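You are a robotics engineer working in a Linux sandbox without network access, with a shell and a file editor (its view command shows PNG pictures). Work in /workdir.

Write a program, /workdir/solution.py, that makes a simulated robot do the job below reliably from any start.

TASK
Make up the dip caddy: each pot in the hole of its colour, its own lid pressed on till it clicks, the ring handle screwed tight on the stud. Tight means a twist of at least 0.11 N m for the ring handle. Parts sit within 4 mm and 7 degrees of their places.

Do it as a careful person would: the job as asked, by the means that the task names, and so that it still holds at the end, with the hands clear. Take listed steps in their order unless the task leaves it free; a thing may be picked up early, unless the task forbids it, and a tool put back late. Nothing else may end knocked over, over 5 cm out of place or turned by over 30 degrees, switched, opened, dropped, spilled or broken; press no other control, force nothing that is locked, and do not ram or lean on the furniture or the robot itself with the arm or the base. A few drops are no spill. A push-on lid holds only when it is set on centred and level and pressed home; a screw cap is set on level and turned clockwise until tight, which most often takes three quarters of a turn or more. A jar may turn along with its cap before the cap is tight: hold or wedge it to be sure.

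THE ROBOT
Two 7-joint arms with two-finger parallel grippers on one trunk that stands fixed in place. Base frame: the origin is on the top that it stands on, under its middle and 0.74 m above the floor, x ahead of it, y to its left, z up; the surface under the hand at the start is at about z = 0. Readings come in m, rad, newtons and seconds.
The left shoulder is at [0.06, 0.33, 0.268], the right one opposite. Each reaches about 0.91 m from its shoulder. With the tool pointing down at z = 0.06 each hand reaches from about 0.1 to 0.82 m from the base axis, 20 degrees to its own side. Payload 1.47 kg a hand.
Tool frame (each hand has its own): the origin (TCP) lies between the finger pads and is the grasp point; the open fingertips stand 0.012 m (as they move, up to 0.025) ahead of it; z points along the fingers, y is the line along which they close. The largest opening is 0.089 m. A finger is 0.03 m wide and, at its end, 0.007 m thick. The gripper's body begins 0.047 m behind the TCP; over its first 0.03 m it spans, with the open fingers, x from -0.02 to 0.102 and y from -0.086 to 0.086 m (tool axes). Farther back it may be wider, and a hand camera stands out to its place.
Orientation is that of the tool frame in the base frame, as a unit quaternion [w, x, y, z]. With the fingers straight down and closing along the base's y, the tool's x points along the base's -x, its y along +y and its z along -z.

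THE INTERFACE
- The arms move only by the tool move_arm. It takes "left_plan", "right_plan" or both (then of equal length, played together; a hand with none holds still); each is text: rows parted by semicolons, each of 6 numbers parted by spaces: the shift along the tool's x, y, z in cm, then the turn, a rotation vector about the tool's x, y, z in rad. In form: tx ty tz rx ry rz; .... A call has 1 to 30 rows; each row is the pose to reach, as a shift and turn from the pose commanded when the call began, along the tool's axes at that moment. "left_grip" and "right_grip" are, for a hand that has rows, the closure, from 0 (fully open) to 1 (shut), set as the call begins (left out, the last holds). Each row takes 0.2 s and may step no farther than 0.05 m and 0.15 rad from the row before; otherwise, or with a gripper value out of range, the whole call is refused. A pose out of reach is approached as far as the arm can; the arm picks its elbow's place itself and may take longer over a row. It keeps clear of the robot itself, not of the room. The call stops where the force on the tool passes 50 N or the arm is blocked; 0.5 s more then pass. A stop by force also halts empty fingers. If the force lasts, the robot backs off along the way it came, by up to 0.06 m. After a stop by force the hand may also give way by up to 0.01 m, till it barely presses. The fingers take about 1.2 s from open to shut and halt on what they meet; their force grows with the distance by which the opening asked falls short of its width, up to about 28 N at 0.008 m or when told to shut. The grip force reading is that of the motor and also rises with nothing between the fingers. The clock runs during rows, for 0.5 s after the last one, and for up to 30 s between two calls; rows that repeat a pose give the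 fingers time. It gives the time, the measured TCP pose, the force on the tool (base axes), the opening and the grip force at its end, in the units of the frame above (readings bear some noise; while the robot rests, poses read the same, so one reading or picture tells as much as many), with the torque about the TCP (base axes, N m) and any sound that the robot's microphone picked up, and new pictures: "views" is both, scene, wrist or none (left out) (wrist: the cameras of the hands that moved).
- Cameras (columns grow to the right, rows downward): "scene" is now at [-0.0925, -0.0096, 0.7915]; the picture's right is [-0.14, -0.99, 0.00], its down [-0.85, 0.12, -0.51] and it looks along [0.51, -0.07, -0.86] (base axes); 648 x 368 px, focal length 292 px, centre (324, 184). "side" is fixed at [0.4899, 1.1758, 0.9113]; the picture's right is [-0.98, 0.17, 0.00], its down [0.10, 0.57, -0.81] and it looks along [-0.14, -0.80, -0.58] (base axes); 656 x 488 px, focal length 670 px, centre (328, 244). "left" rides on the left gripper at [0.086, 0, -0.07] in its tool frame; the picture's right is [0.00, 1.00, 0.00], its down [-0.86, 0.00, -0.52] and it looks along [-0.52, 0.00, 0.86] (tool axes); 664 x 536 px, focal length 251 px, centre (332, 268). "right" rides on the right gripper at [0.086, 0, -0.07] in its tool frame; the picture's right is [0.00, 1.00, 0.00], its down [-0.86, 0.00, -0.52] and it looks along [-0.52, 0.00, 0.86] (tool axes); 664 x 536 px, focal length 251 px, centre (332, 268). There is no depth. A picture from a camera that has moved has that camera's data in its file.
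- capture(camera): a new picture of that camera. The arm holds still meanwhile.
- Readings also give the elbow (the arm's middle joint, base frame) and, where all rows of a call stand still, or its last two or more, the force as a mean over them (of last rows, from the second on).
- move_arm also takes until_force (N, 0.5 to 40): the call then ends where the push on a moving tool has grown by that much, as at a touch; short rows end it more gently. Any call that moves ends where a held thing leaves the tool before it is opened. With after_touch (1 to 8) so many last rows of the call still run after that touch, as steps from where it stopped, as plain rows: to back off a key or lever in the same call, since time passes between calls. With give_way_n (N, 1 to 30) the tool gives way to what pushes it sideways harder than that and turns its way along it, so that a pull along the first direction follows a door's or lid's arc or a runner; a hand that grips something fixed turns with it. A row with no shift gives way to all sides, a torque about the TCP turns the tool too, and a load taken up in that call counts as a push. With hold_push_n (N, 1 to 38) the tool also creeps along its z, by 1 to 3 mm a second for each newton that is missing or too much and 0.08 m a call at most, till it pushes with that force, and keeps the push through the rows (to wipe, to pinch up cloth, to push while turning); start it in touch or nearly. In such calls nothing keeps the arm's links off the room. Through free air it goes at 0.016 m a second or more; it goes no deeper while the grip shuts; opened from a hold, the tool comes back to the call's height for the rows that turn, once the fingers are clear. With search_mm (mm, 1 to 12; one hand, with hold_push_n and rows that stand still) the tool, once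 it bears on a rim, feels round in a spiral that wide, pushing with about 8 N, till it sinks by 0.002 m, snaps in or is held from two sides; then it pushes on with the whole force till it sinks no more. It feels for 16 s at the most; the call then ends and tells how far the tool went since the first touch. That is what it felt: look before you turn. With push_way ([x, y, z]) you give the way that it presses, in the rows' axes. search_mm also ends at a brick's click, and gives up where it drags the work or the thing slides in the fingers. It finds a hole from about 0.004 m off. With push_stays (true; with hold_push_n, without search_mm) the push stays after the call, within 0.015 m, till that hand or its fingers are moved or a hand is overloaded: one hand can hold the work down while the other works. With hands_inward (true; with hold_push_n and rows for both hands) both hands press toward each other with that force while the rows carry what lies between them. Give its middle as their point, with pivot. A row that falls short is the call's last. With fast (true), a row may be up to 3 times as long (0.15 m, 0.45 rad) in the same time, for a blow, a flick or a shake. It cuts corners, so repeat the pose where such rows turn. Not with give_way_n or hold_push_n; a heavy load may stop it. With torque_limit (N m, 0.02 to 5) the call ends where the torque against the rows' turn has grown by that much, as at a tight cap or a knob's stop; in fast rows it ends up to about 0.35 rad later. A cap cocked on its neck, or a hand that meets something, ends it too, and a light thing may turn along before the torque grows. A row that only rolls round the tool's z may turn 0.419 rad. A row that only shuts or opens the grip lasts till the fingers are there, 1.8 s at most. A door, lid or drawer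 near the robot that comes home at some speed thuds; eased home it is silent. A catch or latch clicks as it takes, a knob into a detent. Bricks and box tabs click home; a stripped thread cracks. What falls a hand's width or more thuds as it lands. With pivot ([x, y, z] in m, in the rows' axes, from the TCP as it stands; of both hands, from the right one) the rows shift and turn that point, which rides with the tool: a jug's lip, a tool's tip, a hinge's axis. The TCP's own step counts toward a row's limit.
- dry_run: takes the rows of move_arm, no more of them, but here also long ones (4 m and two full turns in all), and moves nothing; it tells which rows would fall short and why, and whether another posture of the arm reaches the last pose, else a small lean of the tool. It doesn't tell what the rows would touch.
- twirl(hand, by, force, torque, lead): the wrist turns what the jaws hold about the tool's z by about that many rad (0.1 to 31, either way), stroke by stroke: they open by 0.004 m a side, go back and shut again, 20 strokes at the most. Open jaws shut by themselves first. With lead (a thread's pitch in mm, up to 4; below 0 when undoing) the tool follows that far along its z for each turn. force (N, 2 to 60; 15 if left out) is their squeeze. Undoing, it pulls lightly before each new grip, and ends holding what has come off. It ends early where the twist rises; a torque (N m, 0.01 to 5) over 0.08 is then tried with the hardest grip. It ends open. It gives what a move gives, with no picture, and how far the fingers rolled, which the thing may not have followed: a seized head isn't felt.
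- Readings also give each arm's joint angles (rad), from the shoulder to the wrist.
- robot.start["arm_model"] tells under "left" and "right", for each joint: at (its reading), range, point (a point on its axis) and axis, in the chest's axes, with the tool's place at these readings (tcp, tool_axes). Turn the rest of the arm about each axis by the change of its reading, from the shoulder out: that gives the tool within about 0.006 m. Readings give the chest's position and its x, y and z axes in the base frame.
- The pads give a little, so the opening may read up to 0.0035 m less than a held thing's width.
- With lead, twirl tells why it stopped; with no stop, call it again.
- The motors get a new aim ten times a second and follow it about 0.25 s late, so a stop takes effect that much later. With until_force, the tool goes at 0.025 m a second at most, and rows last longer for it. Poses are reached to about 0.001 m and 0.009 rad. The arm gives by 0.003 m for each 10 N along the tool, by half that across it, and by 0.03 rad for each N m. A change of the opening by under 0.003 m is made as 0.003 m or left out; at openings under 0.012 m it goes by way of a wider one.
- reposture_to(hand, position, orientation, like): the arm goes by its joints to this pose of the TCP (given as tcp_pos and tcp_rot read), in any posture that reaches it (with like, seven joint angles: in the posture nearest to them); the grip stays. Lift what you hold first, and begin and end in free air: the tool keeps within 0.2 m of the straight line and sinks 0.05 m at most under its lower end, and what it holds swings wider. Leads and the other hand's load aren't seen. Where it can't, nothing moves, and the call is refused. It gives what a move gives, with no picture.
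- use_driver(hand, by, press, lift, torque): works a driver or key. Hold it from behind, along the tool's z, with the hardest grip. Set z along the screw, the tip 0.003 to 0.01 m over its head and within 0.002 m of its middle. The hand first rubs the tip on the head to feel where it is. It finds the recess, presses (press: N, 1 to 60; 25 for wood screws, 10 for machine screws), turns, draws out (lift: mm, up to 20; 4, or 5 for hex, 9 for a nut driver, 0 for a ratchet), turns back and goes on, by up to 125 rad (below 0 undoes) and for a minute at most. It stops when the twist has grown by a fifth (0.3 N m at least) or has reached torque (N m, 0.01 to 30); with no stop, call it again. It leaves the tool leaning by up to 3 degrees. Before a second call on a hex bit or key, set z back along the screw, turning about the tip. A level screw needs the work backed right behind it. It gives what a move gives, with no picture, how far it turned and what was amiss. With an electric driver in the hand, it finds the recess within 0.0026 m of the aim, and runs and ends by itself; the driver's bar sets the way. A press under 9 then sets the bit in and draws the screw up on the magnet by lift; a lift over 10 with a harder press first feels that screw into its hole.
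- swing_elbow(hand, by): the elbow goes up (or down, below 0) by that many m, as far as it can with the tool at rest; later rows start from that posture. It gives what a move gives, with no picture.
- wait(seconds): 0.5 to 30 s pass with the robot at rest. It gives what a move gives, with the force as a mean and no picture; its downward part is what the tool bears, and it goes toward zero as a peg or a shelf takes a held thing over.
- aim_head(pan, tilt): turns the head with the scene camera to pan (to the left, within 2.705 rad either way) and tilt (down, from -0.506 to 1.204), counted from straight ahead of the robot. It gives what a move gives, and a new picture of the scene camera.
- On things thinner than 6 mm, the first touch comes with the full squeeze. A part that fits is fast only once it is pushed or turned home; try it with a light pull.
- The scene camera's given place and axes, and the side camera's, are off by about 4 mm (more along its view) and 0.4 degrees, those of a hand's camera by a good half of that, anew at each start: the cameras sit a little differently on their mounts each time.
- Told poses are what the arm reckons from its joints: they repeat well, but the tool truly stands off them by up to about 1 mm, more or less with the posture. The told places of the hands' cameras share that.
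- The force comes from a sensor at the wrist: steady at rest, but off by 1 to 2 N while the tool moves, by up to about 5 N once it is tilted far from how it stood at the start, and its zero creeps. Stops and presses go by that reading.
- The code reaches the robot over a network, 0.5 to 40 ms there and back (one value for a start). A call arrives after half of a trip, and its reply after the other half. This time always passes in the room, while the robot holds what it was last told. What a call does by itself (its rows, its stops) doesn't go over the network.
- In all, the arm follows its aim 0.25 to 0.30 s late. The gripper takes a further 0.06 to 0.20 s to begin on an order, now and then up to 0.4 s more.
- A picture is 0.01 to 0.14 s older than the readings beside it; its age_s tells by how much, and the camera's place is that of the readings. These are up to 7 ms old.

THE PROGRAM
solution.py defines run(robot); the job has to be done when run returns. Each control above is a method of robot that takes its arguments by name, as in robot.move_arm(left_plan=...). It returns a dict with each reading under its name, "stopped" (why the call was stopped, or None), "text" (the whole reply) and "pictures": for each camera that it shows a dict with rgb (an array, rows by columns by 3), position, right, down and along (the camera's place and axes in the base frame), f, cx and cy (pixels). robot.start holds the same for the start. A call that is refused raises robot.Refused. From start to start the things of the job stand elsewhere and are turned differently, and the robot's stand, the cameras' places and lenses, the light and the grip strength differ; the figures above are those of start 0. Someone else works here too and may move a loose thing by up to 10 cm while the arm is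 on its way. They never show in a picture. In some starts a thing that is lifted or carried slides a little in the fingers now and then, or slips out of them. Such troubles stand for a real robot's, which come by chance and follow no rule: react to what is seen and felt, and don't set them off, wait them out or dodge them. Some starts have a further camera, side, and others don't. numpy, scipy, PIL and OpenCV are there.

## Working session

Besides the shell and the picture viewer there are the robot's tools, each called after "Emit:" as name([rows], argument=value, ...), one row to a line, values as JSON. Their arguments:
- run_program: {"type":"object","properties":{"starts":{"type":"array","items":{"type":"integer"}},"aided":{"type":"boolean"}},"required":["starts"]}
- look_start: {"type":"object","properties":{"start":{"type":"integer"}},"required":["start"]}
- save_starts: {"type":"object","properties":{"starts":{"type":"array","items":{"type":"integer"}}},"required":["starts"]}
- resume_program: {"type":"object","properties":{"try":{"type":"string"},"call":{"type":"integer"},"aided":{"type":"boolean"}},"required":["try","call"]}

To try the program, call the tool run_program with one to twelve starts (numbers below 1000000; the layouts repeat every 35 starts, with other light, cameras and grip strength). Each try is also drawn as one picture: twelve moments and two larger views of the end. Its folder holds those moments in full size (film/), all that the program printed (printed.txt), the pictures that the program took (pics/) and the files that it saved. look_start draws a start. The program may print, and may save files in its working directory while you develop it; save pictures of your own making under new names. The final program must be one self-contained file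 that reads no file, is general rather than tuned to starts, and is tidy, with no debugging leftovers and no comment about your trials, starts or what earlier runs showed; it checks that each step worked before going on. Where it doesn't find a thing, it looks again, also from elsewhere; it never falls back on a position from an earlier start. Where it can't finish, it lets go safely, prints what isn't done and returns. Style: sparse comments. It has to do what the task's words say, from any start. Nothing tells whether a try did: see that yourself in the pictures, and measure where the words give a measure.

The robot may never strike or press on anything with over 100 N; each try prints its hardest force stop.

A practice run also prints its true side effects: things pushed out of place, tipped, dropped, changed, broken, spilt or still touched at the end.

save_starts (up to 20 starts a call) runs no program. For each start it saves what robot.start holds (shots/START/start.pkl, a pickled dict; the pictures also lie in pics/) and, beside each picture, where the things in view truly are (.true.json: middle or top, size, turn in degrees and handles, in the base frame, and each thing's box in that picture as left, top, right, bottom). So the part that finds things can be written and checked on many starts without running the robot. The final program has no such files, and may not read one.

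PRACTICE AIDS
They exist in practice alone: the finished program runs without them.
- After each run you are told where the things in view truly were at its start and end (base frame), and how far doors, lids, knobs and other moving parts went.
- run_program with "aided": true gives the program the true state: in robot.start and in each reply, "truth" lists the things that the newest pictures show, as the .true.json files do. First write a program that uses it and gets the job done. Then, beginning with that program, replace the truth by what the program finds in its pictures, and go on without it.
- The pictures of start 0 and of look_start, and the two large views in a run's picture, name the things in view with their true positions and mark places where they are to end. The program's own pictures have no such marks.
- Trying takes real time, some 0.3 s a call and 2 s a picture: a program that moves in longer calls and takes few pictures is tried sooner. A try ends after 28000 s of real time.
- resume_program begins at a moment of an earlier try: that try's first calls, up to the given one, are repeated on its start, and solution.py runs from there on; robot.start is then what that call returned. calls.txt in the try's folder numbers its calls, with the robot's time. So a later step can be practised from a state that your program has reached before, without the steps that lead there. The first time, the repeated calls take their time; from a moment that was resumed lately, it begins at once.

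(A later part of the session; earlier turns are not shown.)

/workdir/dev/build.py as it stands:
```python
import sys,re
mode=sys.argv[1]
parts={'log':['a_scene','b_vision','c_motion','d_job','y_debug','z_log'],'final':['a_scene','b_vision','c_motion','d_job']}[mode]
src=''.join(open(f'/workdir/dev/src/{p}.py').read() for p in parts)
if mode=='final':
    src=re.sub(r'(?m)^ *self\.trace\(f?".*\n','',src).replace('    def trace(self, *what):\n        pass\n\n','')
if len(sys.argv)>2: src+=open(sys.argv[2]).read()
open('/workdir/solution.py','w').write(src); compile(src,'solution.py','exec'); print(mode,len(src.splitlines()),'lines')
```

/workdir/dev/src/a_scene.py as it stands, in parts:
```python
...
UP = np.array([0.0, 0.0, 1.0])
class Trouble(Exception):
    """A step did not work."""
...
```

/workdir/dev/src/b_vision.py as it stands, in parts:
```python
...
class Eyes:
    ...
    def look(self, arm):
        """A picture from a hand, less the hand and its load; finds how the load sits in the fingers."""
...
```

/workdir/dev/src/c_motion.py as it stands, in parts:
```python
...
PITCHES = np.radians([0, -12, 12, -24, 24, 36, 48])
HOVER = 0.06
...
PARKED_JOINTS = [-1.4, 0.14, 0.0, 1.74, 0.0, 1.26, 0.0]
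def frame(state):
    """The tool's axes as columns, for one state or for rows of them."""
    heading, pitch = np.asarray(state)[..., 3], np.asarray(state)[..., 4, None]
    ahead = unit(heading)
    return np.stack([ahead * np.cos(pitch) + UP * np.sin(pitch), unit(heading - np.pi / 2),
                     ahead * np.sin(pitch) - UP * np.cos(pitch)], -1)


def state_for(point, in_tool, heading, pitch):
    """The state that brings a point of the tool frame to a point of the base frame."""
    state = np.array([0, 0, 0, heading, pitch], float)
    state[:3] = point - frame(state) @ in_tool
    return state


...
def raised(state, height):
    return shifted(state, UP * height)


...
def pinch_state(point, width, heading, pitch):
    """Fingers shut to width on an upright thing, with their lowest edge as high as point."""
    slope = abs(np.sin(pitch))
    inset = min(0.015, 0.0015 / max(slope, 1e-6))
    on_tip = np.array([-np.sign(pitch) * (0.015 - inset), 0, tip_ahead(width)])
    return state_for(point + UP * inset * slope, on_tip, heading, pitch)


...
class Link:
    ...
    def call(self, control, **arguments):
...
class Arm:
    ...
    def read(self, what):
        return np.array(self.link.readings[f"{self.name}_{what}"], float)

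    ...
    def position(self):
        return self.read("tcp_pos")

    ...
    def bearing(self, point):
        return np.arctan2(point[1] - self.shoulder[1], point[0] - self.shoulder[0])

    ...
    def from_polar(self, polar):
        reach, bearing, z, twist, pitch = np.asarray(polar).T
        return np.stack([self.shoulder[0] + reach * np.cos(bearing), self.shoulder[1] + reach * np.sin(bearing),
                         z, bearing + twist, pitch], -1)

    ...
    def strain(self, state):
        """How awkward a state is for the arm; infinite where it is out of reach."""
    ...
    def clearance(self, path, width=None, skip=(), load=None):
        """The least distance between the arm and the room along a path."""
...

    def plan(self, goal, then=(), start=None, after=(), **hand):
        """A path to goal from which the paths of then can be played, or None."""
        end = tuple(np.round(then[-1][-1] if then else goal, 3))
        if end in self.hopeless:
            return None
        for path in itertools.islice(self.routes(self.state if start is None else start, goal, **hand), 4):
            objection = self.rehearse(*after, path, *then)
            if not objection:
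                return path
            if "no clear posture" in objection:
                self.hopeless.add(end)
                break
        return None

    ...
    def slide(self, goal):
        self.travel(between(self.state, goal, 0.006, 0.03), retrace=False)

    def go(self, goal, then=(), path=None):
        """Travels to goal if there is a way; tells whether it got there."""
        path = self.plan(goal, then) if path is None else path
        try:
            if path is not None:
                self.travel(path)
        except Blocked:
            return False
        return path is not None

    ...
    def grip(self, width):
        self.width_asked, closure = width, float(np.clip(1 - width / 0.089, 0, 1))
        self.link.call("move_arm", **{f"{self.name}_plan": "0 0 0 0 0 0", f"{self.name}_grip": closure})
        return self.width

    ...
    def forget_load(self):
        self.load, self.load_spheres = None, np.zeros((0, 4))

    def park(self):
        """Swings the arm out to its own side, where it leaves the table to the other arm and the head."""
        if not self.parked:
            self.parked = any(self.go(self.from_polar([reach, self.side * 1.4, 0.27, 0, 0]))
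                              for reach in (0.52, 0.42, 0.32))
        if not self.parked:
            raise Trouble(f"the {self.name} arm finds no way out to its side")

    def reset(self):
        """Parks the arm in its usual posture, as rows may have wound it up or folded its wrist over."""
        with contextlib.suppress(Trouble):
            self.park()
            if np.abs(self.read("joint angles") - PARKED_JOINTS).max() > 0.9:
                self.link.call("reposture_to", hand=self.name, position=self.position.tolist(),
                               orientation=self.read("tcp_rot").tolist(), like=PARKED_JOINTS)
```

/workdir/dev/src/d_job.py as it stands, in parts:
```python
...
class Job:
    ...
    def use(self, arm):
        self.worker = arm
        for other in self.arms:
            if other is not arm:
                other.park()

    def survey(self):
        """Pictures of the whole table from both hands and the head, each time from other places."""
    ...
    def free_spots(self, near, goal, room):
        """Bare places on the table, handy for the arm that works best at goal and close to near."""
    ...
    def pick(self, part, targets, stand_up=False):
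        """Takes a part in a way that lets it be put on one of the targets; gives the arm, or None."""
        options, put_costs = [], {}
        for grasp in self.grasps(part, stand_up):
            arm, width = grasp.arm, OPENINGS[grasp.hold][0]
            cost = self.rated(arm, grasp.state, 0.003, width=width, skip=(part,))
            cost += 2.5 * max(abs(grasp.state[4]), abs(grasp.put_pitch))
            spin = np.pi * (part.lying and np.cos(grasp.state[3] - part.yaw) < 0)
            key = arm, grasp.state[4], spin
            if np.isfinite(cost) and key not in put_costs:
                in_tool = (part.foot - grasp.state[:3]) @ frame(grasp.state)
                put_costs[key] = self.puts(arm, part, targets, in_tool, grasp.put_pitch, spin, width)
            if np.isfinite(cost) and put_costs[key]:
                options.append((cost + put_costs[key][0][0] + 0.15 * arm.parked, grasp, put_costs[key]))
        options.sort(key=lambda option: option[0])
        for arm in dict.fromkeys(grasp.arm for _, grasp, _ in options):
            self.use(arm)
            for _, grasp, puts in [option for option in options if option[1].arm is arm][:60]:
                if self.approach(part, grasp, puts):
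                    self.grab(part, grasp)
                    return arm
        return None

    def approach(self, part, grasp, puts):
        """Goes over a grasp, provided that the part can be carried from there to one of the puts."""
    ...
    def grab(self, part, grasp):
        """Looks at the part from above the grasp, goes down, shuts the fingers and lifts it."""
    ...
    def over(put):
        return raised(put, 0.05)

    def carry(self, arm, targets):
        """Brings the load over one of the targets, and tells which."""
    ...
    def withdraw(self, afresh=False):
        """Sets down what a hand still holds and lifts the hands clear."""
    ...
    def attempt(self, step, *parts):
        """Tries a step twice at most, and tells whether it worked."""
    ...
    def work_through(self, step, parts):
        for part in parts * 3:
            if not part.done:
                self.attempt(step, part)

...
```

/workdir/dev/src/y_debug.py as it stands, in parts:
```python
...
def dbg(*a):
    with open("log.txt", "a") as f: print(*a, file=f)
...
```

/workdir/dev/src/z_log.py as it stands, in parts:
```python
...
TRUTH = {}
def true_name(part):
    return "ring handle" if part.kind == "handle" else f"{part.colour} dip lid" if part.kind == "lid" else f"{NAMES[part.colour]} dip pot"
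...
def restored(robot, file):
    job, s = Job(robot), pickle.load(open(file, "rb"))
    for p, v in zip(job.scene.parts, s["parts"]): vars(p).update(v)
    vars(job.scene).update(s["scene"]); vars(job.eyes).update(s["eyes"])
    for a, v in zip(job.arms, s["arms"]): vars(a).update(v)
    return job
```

View /workdir/runs/040_start1009/film.png

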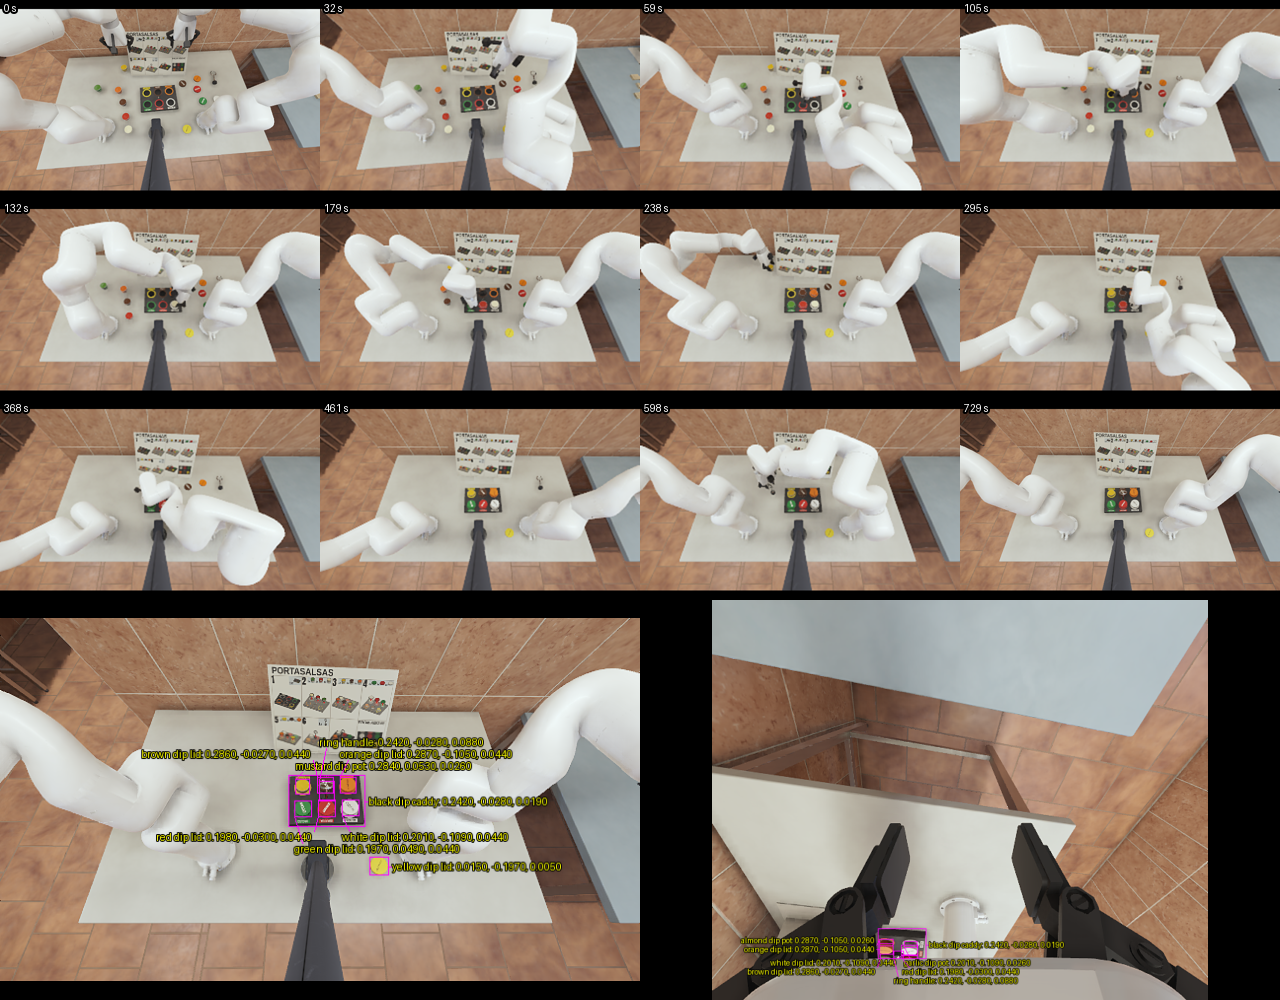

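```bash
cd /workdir; cp -r dev/src dev/src_bak7; python3 - <<'E'
import re
p='dev/src/c_motion.py'; s=open(p).read()
old=s[s.index("    def park(self):"):]
new='''    def park(self):
        """Swings the arm out to its own side, where it leaves the table to the other arm and the head."""
        if self.parked:
            return
        places = [self.from_polar([reach, self.side * 1.4, 0.27, 0, 0]) for reach in (0.52, 0.42, 0.32)]
        if not any(self.go(place) for place in places) and not self.go(places[0], tries=20):
            if self.load or self.position[2] < 0.13:
                raise Trouble(f"the {self.name} arm finds no way out to its side")
            self.unwind(places[0])
        self.parked = True

    def unwind(self, goal):
        self.link.call("reposture_to", hand=self.name, position=goal[:3].tolist(), like=PARKED_JOINTS,
                       orientation=np.roll(Rotation.from_matrix(frame(goal)).as_quat(), 1).tolist())
        self.heading = goal[3]
        self.hopeless.clear()

    def reset(self):
        """Parks the arm in its usual posture, as rows may have wound it up or folded its wrist over."""
        with contextlib.suppress(Trouble):
            self.park()
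            if np.abs(self.read("joint angles") - PARKED_JOINTS).max() > 0.9:
                self.unwind(self.state)
'''
s=s.replace(old,new)
s=s.replace("def plan(self, goal, then=(), start=None, after=(), **hand):","def plan(self, goal, then=(), start=None, after=(), tries=4, **hand):")
s=s.replace("goal, **hand), 4):","goal, **hand), tries):")
s=s.replace('''    def go(self, goal, then=(), path=None):
        """Travels to goal if there is a way; tells whether it got there."""
        path = self.plan(goal, then) if path is None else path''','''    def go(self, goal, path=None, **planning):
        """Travels to goal if there is a way; tells whether it got there."""
        path = self.plan(goal, **planning) if path is None else path''')
open(p,'w').write(s)
p='dev/src/d_job.py'; s=open(p).read()
old='''            for _, grasp, puts in [option for option in options if option[1].arm is arm][:60]:
                if self.approach(part, grasp, puts):
                    self.grab(part, grasp)
                    return arm
'''
new='''            for count in (8, 60):
                for _, grasp, puts in [option for option in options if option[1].arm is arm][:count]:
                    if self.approach(part, grasp, puts):
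                        self.grab(part, grasp)
                        return arm
                arm.reset()
'''
assert old in s
s=s.replace(old,new)
open(p,'w').write(s)
E
grep -n "\.go(" dev/src/*.py | cut -c1-170; grep -n " 438\.\| 499\.2" runs/040_start1009/calls.txt | head -3;  grep -n "move_arm" runs/040_start1009/calls.txt | grep " 43[78]\.\| 499\." ; cat /tmp/v1.py; cat /tmp/tip.py; cat dev/data.py
```

```text
dev/src/c_motion.py:334:        if not any(self.go(place) for place in places) and not self.go(places[0], tries=20):
dev/src/d_job.py:44:                if arm.go(arm.from_polar([reach, arm.side * (bearing + turn), 0.36, 0, 0.2])):
dev/src/d_job.py:58:            if len(pictures) < 3 and arm.clearance(goal) > 0.015 and arm.go(goal):
dev/src/d_job.py:84:        if self.eyes.follow_caddy(self.eyes.look_down(0.0)) or not arm.go(here):
dev/src/d_job.py:196:        return arm.go(hover, path=path)
dev/src/d_job.py:228:            if arm.go(self.over(put), then=[between(self.over(put), put, 0.01)]):
dev/src/d_job.py:387:            if np.isfinite(cost) and arm.go(above, then=[between(above, raised(state, -0.004), 0.01)]):
dev/src/d_job.py:430:            if not any(arm.go(raised(grasp.state, HOVER)) for grasp in self.grasps(handle) if grasp.arm is arm):
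282:282 438.5 s move_arm
471:471 499.2 s move_arm
472:472 499.2 s dry_run
280:280 437.0 s move_arm
281:281 437.8 s move_arm
282:282 438.5 s move_arm
471:471 499.2 s move_arm
exec(open('/workdir/dev/vis.py').read())
ims=[]
for f in sorted(glob.glob('runs/038_start1010/pics/*.png')):
    n=int(os.path.basename(f)[:3])
    if n<212 or n>480: continue
    cam=os.path.basename(f)[4:-4]; p=Picture(cam,pic(f),np.zeros(6)); c=np.array([.169,.272,.022]); u=p.project(c)
    if 20<u[0]<640 and 20<u[1]<(350 if cam=='scene' else 400) and (c-p.eye)@p.axes[:,2]>0:
        half=int(.055/p.pixel_size(c)); im=cv2.resize(crop(p,[],c,half,3),(300,300),interpolation=cv2.INTER_CUBIC); cv2.putText(im,f"{n} {cam} {np.linalg.norm(c-p.eye):.2f}",(5,20),0,.6,(255,0,0),2); ims.append(im)
print(len(ims)); sheet(ims[:16],4)


def tip(job, pot, rng):
    spots = [(spot, None) for spot in job.free_spots(pot.foot, pot.foot, 0.07)]
    arm = job.pick(pot, spots)
    if arm is None: raise Trouble("no pick")
    try:
        spot = job.carry(arm, spots)
        for _ in range(30):
            goal = state_for(spot + 0.03 * UP, arm.load_foot, arm.bearing(spot) + rng.uniform(-1.6, 1.6), arm.load_pitch + 1.05)
            if arm.clearance(goal) > 0.002 and arm.go(goal): break
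    finally:
        if arm.load:
            arm.forget_load(); arm.grip(0.08); arm.slide(raised(arm.state, 0.08)); pot.foot = spot.copy()
def close(job, pot, rng):
    part = pot
    c = np.array(TRUTH[true_name(pot)]["centre"])
    arm = min(job.arms, key=lambda arm: arm.strain(np.r_[c[:2], 0.1, arm.bearing(c), 0]))
    job.use(arm)
    for pitch in (0, 0.84, -0.2):
        for _ in range(20):
            goal = raised(pinch_state(np.r_[c[:2], 0.006], 0.048, arm.bearing(c) + rng.uniform(-2, 2), pitch), HOVER)
            if np.isfinite(arm.strain(goal)) and arm.clearance(goal) > 0.01 and arm.go(goal):
                job.eyes.look(arm); break
Job.tip, Job.close = tip, close
def run(robot):
    job = Job(robot); rng = np.random.default_rng(1)
    job.attempt(job.get_bearings)
    for pot in job.scene.pots.values():
        try: job.withdraw(); job.tip(pot, rng)
        except Trouble as t: dbg("TROUBLE", t)
    dbg("TIPPED", job.link.readings["clock"])
    job.withdraw(True)
    for _ in range(2): job.survey()
    for pot in job.scene.pots.values():
        c = TRUTH[true_name(pot)]; pot.foot = np.r_[c["centre"][:2], 0.008]; dbg(pot, c)
    for pot in job.scene.pots.values():
        try: job.close(pot, rng)
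        except Trouble as t: dbg("TROUBLE", t)
import json, glob, os, numpy as np, cv2
from scipy.spatial.transform import Rotation as Rot
def pic(f):
    p=json.load(open(f[:-4]+'.json')); p['rgb']=cv2.imread(f)[...,::-1].copy(); return p
def metas(d):
    M=[json.loads(l) for l in open(d+'/meta.jsonl')]
    files=sorted((f for f in glob.glob(d+'/pics/*.png') if not os.path.basename(f).startswith('000')),key=lambda f:int(os.path.basename(f).split('_')[0]))
    k=0
    for m in M:
        c=m['camera']
        while True:
            f=files[k]; k+=1
            if not f.endswith(c+'.png'): continue
            if c=='scene': break
            R=Rot.from_quat(np.roll(m['readings'][c+'_tcp_rot'],-1)).as_matrix()
            if np.linalg.norm(np.array(json.load(open(f[:-4]+'.json'))['position'])-m['readings'][c+'_tcp_pos']-R@[.086,0,-.07])<.008: break
        m['file']=f; m['tag']=m['tag'].replace('reach_for','grab')
    return M
RUNS=sorted(glob.glob('/workdir/runs/01[1-4]_*')); NEW=sorted(d for d in glob.glob('/workdir/runs/0[2-9]*_*') if os.path.exists(d+'/states'))
if __name__=='__main__':
    import collections
    for d in RUNS:
        m=metas(d); print(os.path.basename(d),len(m),end='; ')
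    print(collections.Counter((x['tag'],x['held']) for x in m)); print(json.load(open(m[0]['file'][:-4]+'.json'))); print(m[20]['truth']['ring handle'])
N=dict(zip('white red green orange brown yellow'.split(),'garlic hot herb almond gravy mustard'.split()))
def tn(p):
    _,c,k=str(p).split(); return 'ring handle' if k=='handle' else f'{c} dip lid' if k=='lid' else f'{N[c]} dip pot'
```

```bash
cd /workdir; cat > /tmp/res.py <<'E'


def run(robot):
    early = robot.start["clock"] < 450
    job = restored(robot, "/workdir/runs/040_start1009/states/" + ("0438.5_yellow_lid.pkl" if early else "0509.7_yellow_lid.pkl"))
    lid = job.scene.lids["yellow"]
    job.work_through(job.close_pot, [lid])
    for arm in job.arms:
        job.attempt(arm.park)
    print(lid.done)
E
python3 dev/build.py log /tmp/res.py; python3 /tmp/v1.py
```

```text
log 1833 lines
45
```

Emit:
resume_program(try="runs/040_start1009", call=282, aided=true)

```text
start 1009: the program ran to its end; ended at 506 s after 61 calls; force stops 0; side effects: none; picture: runs/041_start1009/film.png
truly, at the start (base frame, m): black dip caddy middle [0.242, -0.028, 0.019], turned 91.0 degrees; garlic dip pot middle [0.036, 0.174, 0.02], turned 104.0 degrees; hot dip pot middle [0.119, 0.193, 0.02], turned -157.0 degrees; herb dip pot middle [0.346, 0.403, 0.02], turned -158.0 degrees; almond dip pot middle [0.32, 0.255, 0.02], turned -24.0 degrees; gravy dip pot middle [0.22, 0.217, 0.02], turned -173.0 degrees; mustard dip pot middle [0.513, 0.223, 0.02], turned 15.0 degrees; white dip lid middle [0.207, -0.446, 0.005], turned -62.0 degrees; red dip lid middle [0.3, -0.32, 0.005], turned -71.0 degrees; green dip lid middle [0.202, -0.342, 0.005], turned 142.0 degrees; orange dip lid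 middle [0.391, -0.338, 0.005], turned -38.0 degrees; brown dip lid middle [0.354, -0.219, 0.005], turned 34.0 degrees; yellow dip lid middle [0.015, -0.197, 0.005], turned -29.0 degrees; ring handle middle [0.394, -0.467, 0.01], turned 80.0 degrees; leaflet middle [0.539, -0.045, 0.133], turned -93.0 degrees
truly, at the end (base frame, m): black dip caddy middle [0.242, -0.028, 0.019], turned 91.0 degrees; herb dip pot middle [0.196, 0.049, 0.026], turned 122.0 degrees; almond dip pot middle [0.286, -0.105, 0.026], turned -64.0 degrees; mustard dip pot middle [0.284, 0.052, 0.026], turned -105.0 degrees; white dip lid middle [0.201, -0.109, 0.044], turned 38.0 degrees; red dip lid middle [0.198, -0.03, 0.044], turned -32.0 degrees; green dip lid middle [0.196, 0.049, 0.044], turned -158.0 degrees; orange dip lid middle [0.286, -0.105, 0.044], turned 2.0 degrees; brown dip lid middle [0.286, -0.027, 0.044], turned 34.0 degrees; yellow dip lid middle [0.284, 0.052, 0.044], turned -49.0 degrees; ring handle middle [0.394, -0.467, 0.01], turned 80.0 degrees
True
```

Emit:
resume_program(try="runs/040_start1009", call=471, aided=true)

```text
start 1009: the program ran to its end; ended at 565 s after 87 calls; force stops 0; side effects: none; picture: runs/042_start1009/film.png
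truly, at the start (base frame, m): black dip caddy middle [0.242, -0.028, 0.019], turned 91.0 degrees; garlic dip pot middle [0.036, 0.174, 0.02], turned 104.0 degrees; hot dip pot middle [0.119, 0.193, 0.02], turned -157.0 degrees; herb dip pot middle [0.346, 0.403, 0.02], turned -158.0 degrees; almond dip pot middle [0.32, 0.255, 0.02], turned -24.0 degrees; gravy dip pot middle [0.22, 0.217, 0.02], turned -173.0 degrees; mustard dip pot middle [0.513, 0.223, 0.02], turned 15.0 degrees; white dip lid middle [0.207, -0.446, 0.005], turned -62.0 degrees; red dip lid middle [0.3, -0.32, 0.005], turned -71.0 degrees; green dip lid middle [0.202, -0.342, 0.005], turned 142.0 degrees; orange dip lid middle [0.391, -0.338, 0.005], turned -38.0 degrees; brown dip lid middle [0.354, -0.219, 0.005], turned 34.0 degrees; yellow dip lid middle [0.015, -0.197, 0.005], turned -29.0 degrees; ring handle middle [0.394, -0.467, 0.01], turned 80.0 degrees; leaflet middle [0.539, -0.045, 0.133], turned -93.0 degrees
truly, at the end (base frame, m): black dip caddy middle [0.242, -0.028, 0.019], turned 91.0 degrees; herb dip pot middle [0.196, 0.049, 0.026], turned 122.0 degrees; mustard dip pot middle [0.284, 0.053, 0.026], turned -105.0 degrees; white dip lid middle [0.201, -0.109, 0.044], turned 38.0 degrees; red dip lid middle [0.198, -0.03, 0.044], turned -32.0 degrees; green dip lid middle [0.196, 0.049, 0.044], turned -158.0 degrees; orange dip lid middle [0.286, -0.105, 0.044], turned 2.0 degrees; brown dip lid middle [0.286, -0.027, 0.044], turned 34.0 degrees; yellow dip lid middle [0.284, 0.053, 0.044], turned 171.0 degrees; ring handle middle [0.394, -0.467, 0.01], turned 80.0 degrees
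True
```

View /workdir/dev/m.jpg

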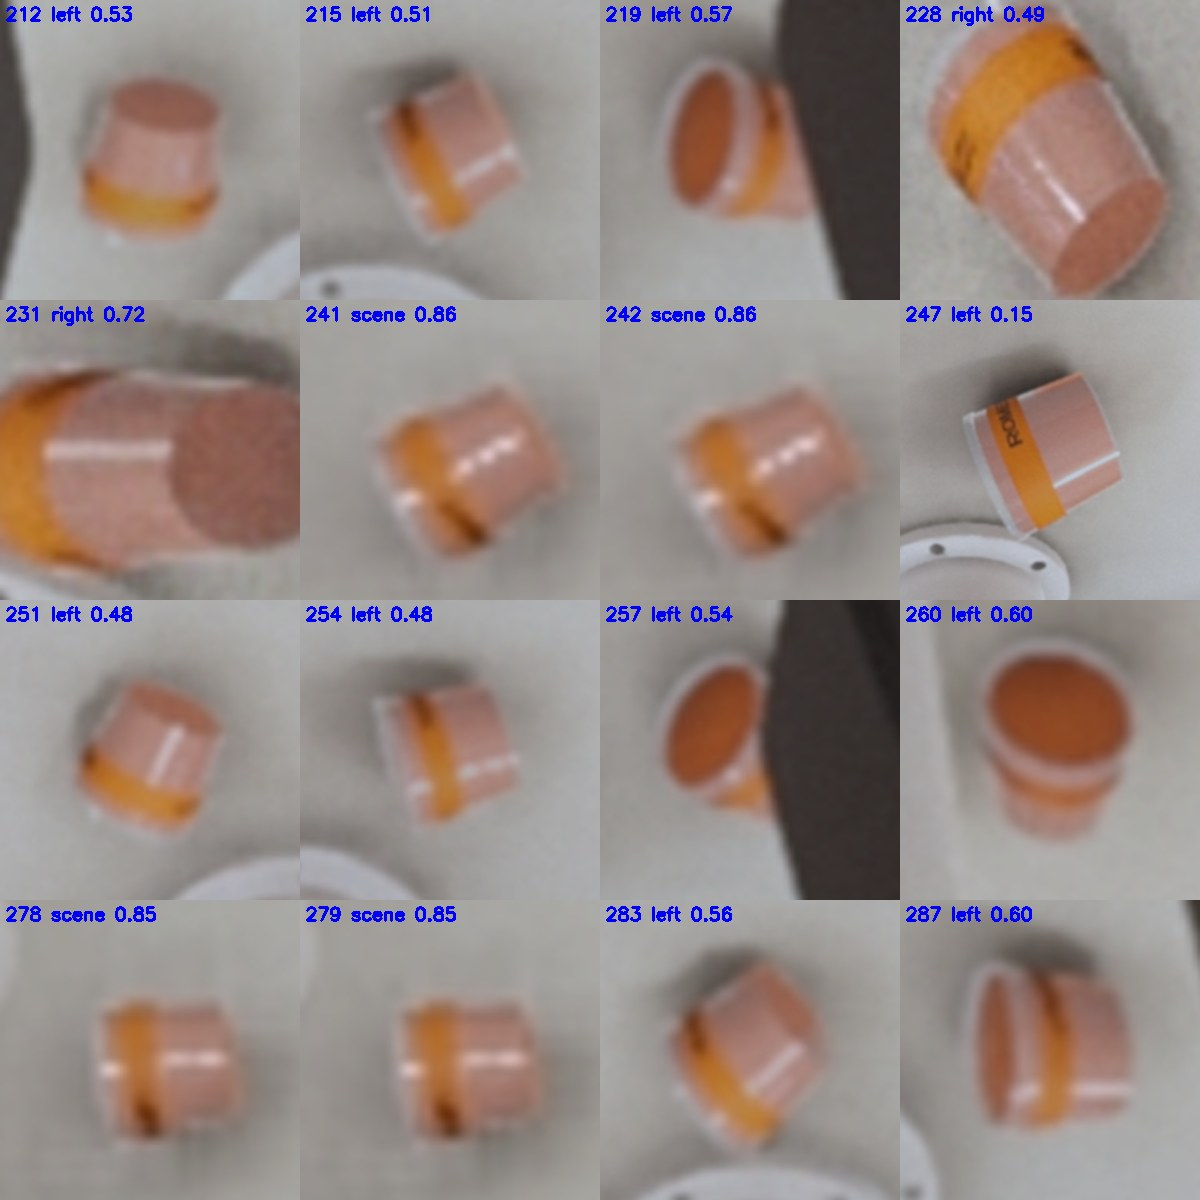

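```bash
cd /workdir; cat runs/041_start1009/log.txt | cut -c1-150 | head -20; echo; cat runs/042_start1009/log.txt | cut -c1-150| head -20; grep -n reposture runs/04[12]_start1009/calls.txt; head -8 runs/042_start1009/moves.txt | cut -c1-200
cat > /tmp/tip.py <<'E'


def tip(job, pot, rng):
    """take the pot with a leaning tool, and lay it down"""
    spots = [(spot, None) for spot in job.free_spots(pot.foot, pot.foot, 0.07)]
    global PITCHES
    keep = PITCHES; PITCHES = np.radians([-24, -34])
    try: arm = job.pick(pot, spots)
    finally: PITCHES = keep
    if arm is None: raise Trouble("no pick")
    try:
        spot = job.carry(arm, spots)
        for _ in range(40):
            goal = state_for(spot + 0.024 * UP, arm.load_foot, arm.bearing(spot) + rng.uniform(-2.2, 2.2), arm.load_pitch + 1.44)
            if np.isfinite(arm.strain(goal)) and arm.clearance(goal) > 0.002 and arm.go(goal): break
    finally:
        if arm.load:
            arm.forget_load(); arm.grip(0.08); arm.slide(raised(arm.state, 0.08)); pot.foot = spot.copy()
def close(job, pot, rng):
    part = pot
    c = np.array(TRUTH[true_name(pot)]["centre"])
    arm = min(job.arms, key=lambda arm: arm.strain(np.r_[c[:2], 0.1, arm.bearing(c), 0]))
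    job.use(arm)
    for pitch in (0, 0.84, -0.5):
        for _ in range(20):
            goal = raised(pinch_state(np.r_[c[:2], 0.006], 0.048, arm.bearing(c) + rng.uniform(-2, 2), pitch), HOVER)
            if np.isfinite(arm.strain(goal)) and arm.clearance(goal) > 0.01 and arm.go(goal):
                job.eyes.look(arm); break
Job.tip, Job.close = tip, close
def run(robot):
    job = Job(robot); rng = np.random.default_rng(1)
    job.attempt(job.get_bearings)
    for pot in job.scene.pots.values():
        try: job.withdraw(); job.tip(pot, rng)
        except Trouble as t: dbg("TROUBLE", t)
    job.withdraw(True)
    dbg("TIPPED", job.link.readings["clock"])
    job.attempt(lambda part: None, job.scene.handle)
    for _ in range(2): job.survey()
    for pot in job.scene.pots.values():
        c = TRUTH[true_name(pot)]; pot.foot = np.r_[c["centre"][:2], 0.008]; dbg(pot, c)
    for pot in job.scene.pots.values():
        try: job.close(pot, rng)
        except Trouble as t: dbg("TROUBLE", t)
E
python3 dev/build.py log /tmp/tip.py
```

```text
   find the yellow lid True [ 0.0152 -0.1969 -0.    ] moved [-0.8 -0.4 -0. ] err [ 0.2  0.1 -0. ] tilt 0
472 took the yellow lid right r 0.14 twist -18 pitch -24 w 0.0555 dry 30 real 406
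   load the yellow lid moved [ 0.7 -1.  -0.9] err [0.7 1.  1. ] tilt 0
   caddy [-0.  -0.6 -0.8] err [-0.1 -0.2]
   484 lid down 0.0004 F [0.1 0.  0.6] M [0.01 0.03 0.01]
   caddy [ 0.  -0.1 -1.1] err [-0.   0.2]
   find the yellow lid True [0.2844 0.0524 0.041 ] moved [-0.1 -1.4  0. ] err [0.4 0.4 0. ] tilt 0
   493 press touch -0.0000 F [0.2 0.2 0.5] M [-0.05  0.04 -0.01]
   496 pressed -0.0019 F [-1.9 -3.3 16.2] M [-0.16  0.16 -0.01]

   find the yellow lid True [ 0.0152 -0.197   0.    ] moved [-0.8 -0.5  0. ] err [ 0.2 -0.   0. ] tilt 0
529 took the yellow lid right r 0.14 twist 116 pitch 24 w 0.0553 dry 59 real 136
   load the yellow lid moved [ 0.4  0.7 -0.7] err [0.4 0.5 0.6] tilt 0
   caddy [ 0.   0.1 -0.2] err [-0.   0.5]
   542 lid down 0.0007 F [0.  0.3 0.3] M [-0.05  0.   -0.01]
   caddy [-0.1  0.  -1.1] err [-0.1  0.3]
   find the yellow lid True [0.2841 0.0533 0.041 ] moved [0.3 0.2 0. ] err [0.1 0.3 0. ] tilt 0
   552 press touch -0.0000 F [0.3 0.1 0.4] M [-0.04  0.04  0.  ]
   555 pressed -0.0019 F [-2.2 -3.1 16.3] M [-0.19  0.12  0.  ]
runs/041_start1009/calls.txt:304:304 452.8 s reposture_to
runs/042_start1009/calls.txt:520:520 507.9 s reposture_to
507.9 right rows 1 tcp [0.1481, -0.8423, 0.2706] q [-1.293, 0.141, -0.117, 1.749, 0.021, 1.248, -0.016] elbow [0.0799, -0.4211, 0.5512] F [0.1, 0.0, 0.2] w 0.07 
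516.9 right rows 27 tcp [0.2875, -0.1596, 0.1597] q [-0.002, -0.672, 0.454, 2.786, 0.628, 1.063, -1.871] elbow [-0.085, -0.3071, 0.527] F [0.0, 0.0, 0.1] w 0.07 
520.8 right rows 17 tcp [0.0156, -0.1973, 0.088] q [0.99, -0.894, 0.588, 3.061, 0.663, 1.368, -2.927] elbow [-0.0752, -0.4821, 0.486] F [0.2, 0.4, 0.0] w 0.07 
525.8 right rows 19 tcp [0.0138, -0.1972, 0.0264] q [1.194, -0.489, 0.466, 3.128, 0.672, 0.899, -2.889] elbow [0.0029, -0.4108, 0.5489] F [0.4, 0.0, 0.1] w 0.07 
527.7 right rows 1 tcp [0.0139, -0.1971, 0.0266] q [1.194, -0.49, 0.466, 3.128, 0.67, 0.901, -2.887] elbow [0.0029, -0.4108, 0.5489] F [0.1, 0.1, 0.4] w 0.0553 
528.9 right rows 3 tcp [0.0143, -0.1987, 0.0884] q [1.182, -0.84, 0.372, 3.081, 0.531, 1.285, -2.8] elbow [-0.0278, -0.494, 0.5] F [0.1, 0.1, -0.3] w 0.0553 
535.4 right rows 27 tcp [0.251, 0.0491, 0.1698] q [0.689, -0.307, 0.428, 2.653, 0.553, 0.407, -0.675] elbow [0.013, -0.341, 0.5622] F [0.0, 0.1, -0.1] w 0.0553 
537.0 right rows 5 tcp [0.2848, 0.0542, 0.1174] q [0.55, -0.082, 0.541, 2.653, 0.396, 0.15, -0.419] elbow [0.0641, -0.2961, 0.564] F [0.1, 0.0, -0.2] w 0.0553 
log 1867 lines
```

Emit:
run_program(starts=[136,138,140,143,144,147], aided=true)

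```text
start 136: the program ran to its end; ended at 384 s after 263 calls; force stops 0; side effects: none; picture: runs/043_start136/film.png
truly, at the start (base frame, m): black dip caddy middle [0.227, 0.02, 0.019], turned 175.0 degrees; garlic dip pot middle [0.445, 0.379, 0.02], turned 70.0 degrees; hot dip pot middle [0.274, 0.222, 0.02], turned 20.0 degrees; herb dip pot middle [0.403, 0.235, 0.02], turned 174.0 degrees; almond dip pot middle [0.352, 0.449, 0.02], turned 75.0 degrees; gravy dip pot middle [0.298, 0.303, 0.02], turned 95.0 degrees; mustard dip pot middle [0.079, 0.214, 0.02], turned 70.0 degrees; white dip lid middle [0.423, 0.15, 0.005], turned -69.0 degrees; red dip lid middle [0.287, -0.275, 0.005], turned 66.0 degrees; green dip lid middle [0.113, -0.136, 0.005], turned -15.0 degrees; orange dip lid middle [0.025, -0.114, 0.005], turned 26.0 degrees; brown dip lid middle [0.398, -0.141, 0.005], turned -133.0 degrees; yellow dip lid middle [0.21, -0.161, 0.005], turned 169.0 degrees; ring handle middle [0.372, -0.323, 0.01], turned 176.0 degrees; leaflet middle [0.584, 0.027, 0.133], turned -91.0 degrees
truly, at the end (base frame, m): black dip caddy middle [0.227, 0.02, 0.019], turned 175.0 degrees; garlic dip pot middle [0.482, 0.455, 0.022], turned 103.0 degrees; hot dip pot middle [0.337, 0.158, 0.022], turned 170.0 degrees; herb dip pot middle [0.44, 0.34, 0.022], turned 174.0 degrees; almond dip pot middle [0.336, 0.481, 0.02], turned 84.0 degrees; gravy dip pot middle [0.352, 0.358, 0.022], turned 168.0 degrees; mustard dip pot middle [0.322, 0.267, 0.022], turned 138.0 degrees; white dip lid middle [0.423, 0.15, 0.005], turned -69.0 degrees; red dip lid middle [0.287, -0.275, 0.005], turned 66.0 degrees; green dip lid middle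 [0.113, -0.136, 0.005], turned -15.0 degrees; orange dip lid middle [0.025, -0.114, 0.005], turned 26.0 degrees; brown dip lid middle [0.398, -0.141, 0.005], turned -133.0 degrees; yellow dip lid middle [0.21, -0.161, 0.005], turned 169.0 degrees; ring handle middle [0.372, -0.323, 0.01], turned 176.0 degrees; leaflet middle [0.584, 0.027, 0.133], turned -91.0 degrees

start 138: the program ran to its end; ended at 396 s after 270 calls; force stops 0; side effects: none; picture: runs/043_start138/film.png
truly, at the start (base frame, m): black dip caddy middle [0.29, -0.25, 0.019], turned -90.0 degrees; garlic dip pot middle [0.286, -0.025, 0.02], turned 87.0 degrees; hot dip pot middle [0.353, 0.075, 0.02], turned 143.0 degrees; herb dip pot middle [0.448, 0.069, 0.02], turned -59.0 degrees; almond dip pot middle [0.132, -0.104, 0.02], turned 71.0 degrees; gravy dip pot middle [0.132, 0.055, 0.02], turned -149.0 degrees; mustard dip pot middle [0.214, 0.006, 0.02], turned -88.0 degrees; white dip lid middle [0.345, -0.503, 0.005], turned 13.0 degrees; red dip lid middle [0.231, -0.462, 0.005], turned -159.0 degrees; green dip lid middle [0.367, -0.614, 0.005], turned -137.0 degrees; orange dip lid middle [0.348, -0.423, 0.005], turned 1.0 degrees; brown dip lid middle [0.56, -0.582, 0.005], turned 45.0 degrees; yellow dip lid middle [0.149, -0.568, 0.005], turned -139.0 degrees; ring handle middle [0.438, -0.479, 0.01], turned 177.0 degrees; leaflet middle [0.596, -0.251, 0.133], turned -88.0 degrees
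truly, at the end (base frame, m): black dip caddy middle [0.29, -0.25, 0.019], turned -90.0 degrees; garlic dip pot middle [0.37, -0.05, 0.022], turned 165.0 degrees; hot dip pot middle [0.37, 0.187, 0.022], turned 118.0 degrees; herb dip pot middle [0.36, 0.077, 0.022], turned 120.0 degrees; almond dip pot middle [0.285, -0.027, 0.022], turned -12.0 degrees; gravy dip pot middle [0.242, 0.149, 0.022], turned 160.0 degrees; mustard dip pot middle [0.452, 0.067, 0.022], turned 174.0 degrees; white dip lid middle [0.345, -0.503, 0.005], turned 13.0 degrees; red dip lid middle [0.231, -0.462, 0.005], turned -159.0 degrees; green dip lid middle [0.367, -0.614, 0.005], turned -137.0 degrees; orange dip lid middle [0.348, -0.423, 0.005], turned 1.0 degrees; brown dip lid middle [0.56, -0.582, 0.005], turned 45.0 degrees; yellow dip lid middle [0.149, -0.568, 0.005], turned -139.0 degrees; ring handle middle [0.438, -0.479, 0.01], turned 177.0 degrees; leaflet middle [0.596, -0.251, 0.133], turned -88.0 degrees

start 140: the program ran to its end; ended at 381 s after 264 calls; force stops 1, the hardest at 50 N; side effects: none; picture: runs/043_start140/film.png
truly, at the start (base frame, m): black dip caddy middle [0.29, -0.05, 0.019], turned -90.0 degrees; garlic dip pot middle [0.493, 0.364, 0.02], turned -133.0 degrees; hot dip pot middle [0.246, 0.131, 0.02], turned -5.0 degrees; herb dip pot middle [0.416, 0.229, 0.02], turned 37.0 degrees; almond dip pot middle [0.419, 0.155, 0.02], turned -90.0 degrees; gravy dip pot middle [0.322, 0.138, 0.02], turned -97.0 degrees; mustard dip pot middle [0.436, -0.002, 0.02], turned -149.0 degrees; white dip lid middle [0.417, -0.314, 0.005], turned 17.0 degrees; red dip lid middle [0.564, -0.33, 0.005], turned 120.0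 degrees; green dip lid middle [0.241, -0.273, 0.005], turned 9.0 degrees; orange dip lid middle [0.21, -0.441, 0.005], turned 49.0 degrees; brown dip lid middle [0.452, -0.45, 0.005], turned 14.0 degrees; yellow dip lid middle [0.434, -0.137, 0.005], turned -4.0 degrees; ring handle middle [0.323, -0.28, 0.01], turned 3.0 degrees; leaflet middle [0.591, -0.021, 0.133], turned -93.0 degrees
truly, at the end (base frame, m): black dip caddy middle [0.293, -0.058, 0.019], turned -89.0 degrees; garlic dip pot middle [0.402, 0.373, 0.022], turned 177.0 degrees; hot dip pot middle [0.32, 0.251, 0.022], turned 8.0 degrees; herb dip pot middle [0.503, 0.312, 0.022], turned -8.0 degrees; almond dip pot middle [0.402, 0.177, 0.022], turned -132.0 degrees; gravy dip pot middle [0.217, 0.129, 0.022], turned -77.0 degrees; mustard dip pot middle [0.361, 0.145, 0.022], turned 132.0 degrees; white dip lid middle [0.417, -0.314, 0.005], turned 17.0 degrees; red dip lid middle [0.564, -0.33, 0.005], turned 120.0 degrees; green dip lid middle [0.241, -0.273, 0.005], turned 9.0 degrees; orange dip lid middle [0.21, -0.441, 0.005], turned 49.0 degrees; brown dip lid middle [0.452, -0.45, 0.005], turned 14.0 degrees; yellow dip lid middle [0.434, -0.137, 0.005], turned -4.0 degrees; ring handle middle [0.323, -0.28, 0.01], turned 3.0 degrees; leaflet middle [0.591, -0.021, 0.133], turned -93.0 degrees

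start 143: the program ran to its end; ended at 395 s after 269 calls; force stops 0; side effects: none; picture: runs/043_start143/film.png
truly, at the start (base frame, m): black dip caddy middle [0.207, -0.091, 0.019], turned 96.0 degrees; garlic dip pot middle [0.138, 0.183, 0.02], turned -63.0 degrees; hot dip pot middle [0.314, 0.097, 0.02], turned 158.0 degrees; herb dip pot middle [0.452, 0.155, 0.02], turned -120.0 degrees; almond dip pot middle [0.231, 0.101, 0.02], turned -89.0 degrees; gravy dip pot middle [0.021, -0.091, 0.02], turned -164.0 degrees; mustard dip pot middle [0.315, 0.245, 0.02], turned 36.0 degrees; white dip lid middle [0.022, -0.198, 0.005], turned -70.0 degrees; red dip lid middle [0.483, -0.462, 0.005], turned -100.0 degrees; green dip lid middle [0.188, -0.345, 0.005], turned -99.0 degrees; brown dip lid middle [-0.074, -0.287, 0.005], turned -104.0 degrees; yellow dip lid middle [0.203, -0.538, 0.005], turned 54.0 degrees; ring handle middle [0.269, -0.442, 0.01], turned -96.0 degrees; leaflet middle [0.474, -0.178, 0.133], turned -85.0 degrees
truly, at the end (base frame, m): black dip caddy middle [0.207, -0.091, 0.019], turned 96.0 degrees; garlic dip pot middle [0.258, 0.17, 0.02], turned -16.0 degrees; hot dip pot middle [0.347, 0.15, 0.022], turned -35.0 degrees; herb dip pot middle [0.43, 0.268, 0.022], turned 51.0 degrees; almond dip pot middle [0.304, 0.074, 0.022], turned -35.0 degrees; gravy dip pot middle [0.218, 0.111, 0.022], turned -92.0 degrees; mustard dip pot middle [0.352, 0.309, 0.022], turned 156.0 degrees; white dip lid middle [0.022, -0.198, 0.005], turned -70.0 degrees; red dip lid middle [0.483, -0.462, 0.005], turned -100.0 degrees; green dip lid middle [0.188, -0.345, 0.005], turned -99.0 degrees; orange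 dip lid middle [0.028, -0.489, 0.005], turned -80.0 degrees; brown dip lid middle [-0.074, -0.287, 0.005], turned -104.0 degrees; yellow dip lid middle [0.203, -0.538, 0.005], turned 54.0 degrees; ring handle middle [0.269, -0.442, 0.01], turned -96.0 degrees

start 144: the program ran to its end; ended at 369 s after 255 calls; force stops 0; side effects: none; picture: runs/043_start144/film.png
truly, at the start (base frame, m): black dip caddy middle [0.28, -0.051, 0.019], turned -176.0 degrees; garlic dip pot middle [0.283, 0.199, 0.02], turned -161.0 degrees; hot dip pot middle [0.401, 0.206, 0.02], turned 146.0 degrees; herb dip pot middle [0.413, 0.286, 0.02], turned -163.0 degrees; almond dip pot middle [0.312, 0.3, 0.02], turned -45.0 degrees; gravy dip pot middle [0.034, 0.191, 0.02], turned -17.0 degrees; mustard dip pot middle [0.496, 0.253, 0.02], turned 40.0 degrees; white dip lid middle [0.563, -0.307, 0.005], turned -173.0 degrees; red dip lid middle [0.432, -0.509, 0.005], turned -46.0 degrees; green dip lid middle [0.182, -0.229, 0.005], turned 56.0 degrees; orange dip lid middle [0.268, -0.438, 0.005], turned 36.0 degrees; brown dip lid middle [0.267, -0.245, 0.005], turned -4.0 degrees; yellow dip lid middle [0.033, -0.219, 0.005], turned 24.0 degrees; ring handle middle [0.348, -0.352, 0.01], turned 92.0 degrees; leaflet middle [0.597, -0.03, 0.133], turned -93.0 degrees
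truly, at the end (base frame, m): black dip caddy middle [0.28, -0.051, 0.019], turned -176.0 degrees; garlic dip pot middle [0.272, 0.122, 0.022], turned 128.0 degrees; hot dip pot middle [0.42, 0.205, 0.02], turned 146.0 degrees; herb dip pot middle [0.442, 0.384, 0.022], turned -163.0 degrees; almond dip pot middle [0.346, 0.367, 0.022], turned 11.0 degrees; gravy dip pot middle [0.335, 0.13, 0.022], turned 8.0 degrees; mustard dip pot middle [0.561, 0.352, 0.022], turned -35.0 degrees; white dip lid middle [0.563, -0.307, 0.005], turned -173.0 degrees; red dip lid middle [0.432, -0.509, 0.005], turned -46.0 degrees; green dip lid middle [0.182, -0.229, 0.005], turned 56.0 degrees; orange dip lid middle [0.268, -0.438, 0.005], turned 36.0 degrees; brown dip lid middle [0.267, -0.245, 0.005], turned -4.0 degrees; yellow dip lid middle [0.033, -0.219, 0.005], turned 24.0 degrees; ring handle middle [0.348, -0.352, 0.01], turned 92.0 degrees; leaflet middle [0.597, -0.03, 0.133], turned -93.0 degrees

start 147: the program ran to its end; ended at 381 s after 274 calls; force stops 0; side effects: pressed on annex wall bay with the arm or base; picture: runs/043_start147/film.png
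truly, at the start (base frame, m): black dip caddy middle [0.177, 0.009, 0.019], turned -98.0 degrees; garlic dip pot middle [0.431, 0.39, 0.02], turned -179.0 degrees; hot dip pot middle [0.094, 0.214, 0.02], turned 91.0 degrees; herb dip pot middle [0.191, 0.387, 0.02], turned 14.0 degrees; almond dip pot middle [0.295, 0.334, 0.02], turned -10.0 degrees; gravy dip pot middle [0.344, 0.109, 0.02], turned 10.0 degrees; mustard dip pot middle [0.423, 0.252, 0.02], turned -45.0 degrees; white dip lid middle [0.353, -0.178, 0.005], turned 108.0 degrees; red dip lid middle [0.326, -0.47, 0.005], turned 54.0 degrees; green dip lid middle [0.037, -0.204, 0.005], turned -32.0 degrees; orange dip lid middle [0.178, -0.249, 0.005], turned 15.0 degrees; brown dip lid middle [0.396, -0.022, 0.005], turned 162.0 degrees; yellow dip lid middle [0.401, -0.258, 0.005], turned 94.0 degrees; ring handle middle [0.6, -0.239, 0.01], turned 63.0 degrees; leaflet middle [0.591, 0.054, 0.133], turned -87.0 degrees
truly, at the end (base frame, m): black dip caddy middle [0.177, 0.009, 0.019], turned -98.0 degrees; garlic dip pot middle [0.5, 0.423, 0.022], turned 137.0 degrees; hot dip pot middle [0.285, 0.189, 0.022], turned 177.0 degrees; herb dip pot middle [0.279, 0.51, 0.022], turned -141.0 degrees; almond dip pot middle [0.296, 0.358, 0.02], turned -3.0 degrees; gravy dip pot middle [0.381, 0.154, 0.022], turned 123.0 degrees; mustard dip pot middle [0.405, 0.366, 0.022], turned -130.0 degrees; white dip lid middle [0.353, -0.178, 0.005], turned 108.0 degrees; red dip lid middle [0.326, -0.47, 0.005], turned 54.0 degrees; green dip lid middle [0.037, -0.204, 0.005], turned -32.0 degrees; orange dip lid middle [0.178, -0.249, 0.005], turned 15.0 degrees; brown dip lid middle [0.396,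 -0.022, 0.005], turned 162.0 degrees; yellow dip lid middle [0.401, -0.258, 0.005], turned 94.0 degrees; ring handle middle [0.6, -0.239, 0.01], turned 63.0 degrees; leaflet middle [0.593, 0.046, 0.133], turned -88.0 degrees
```

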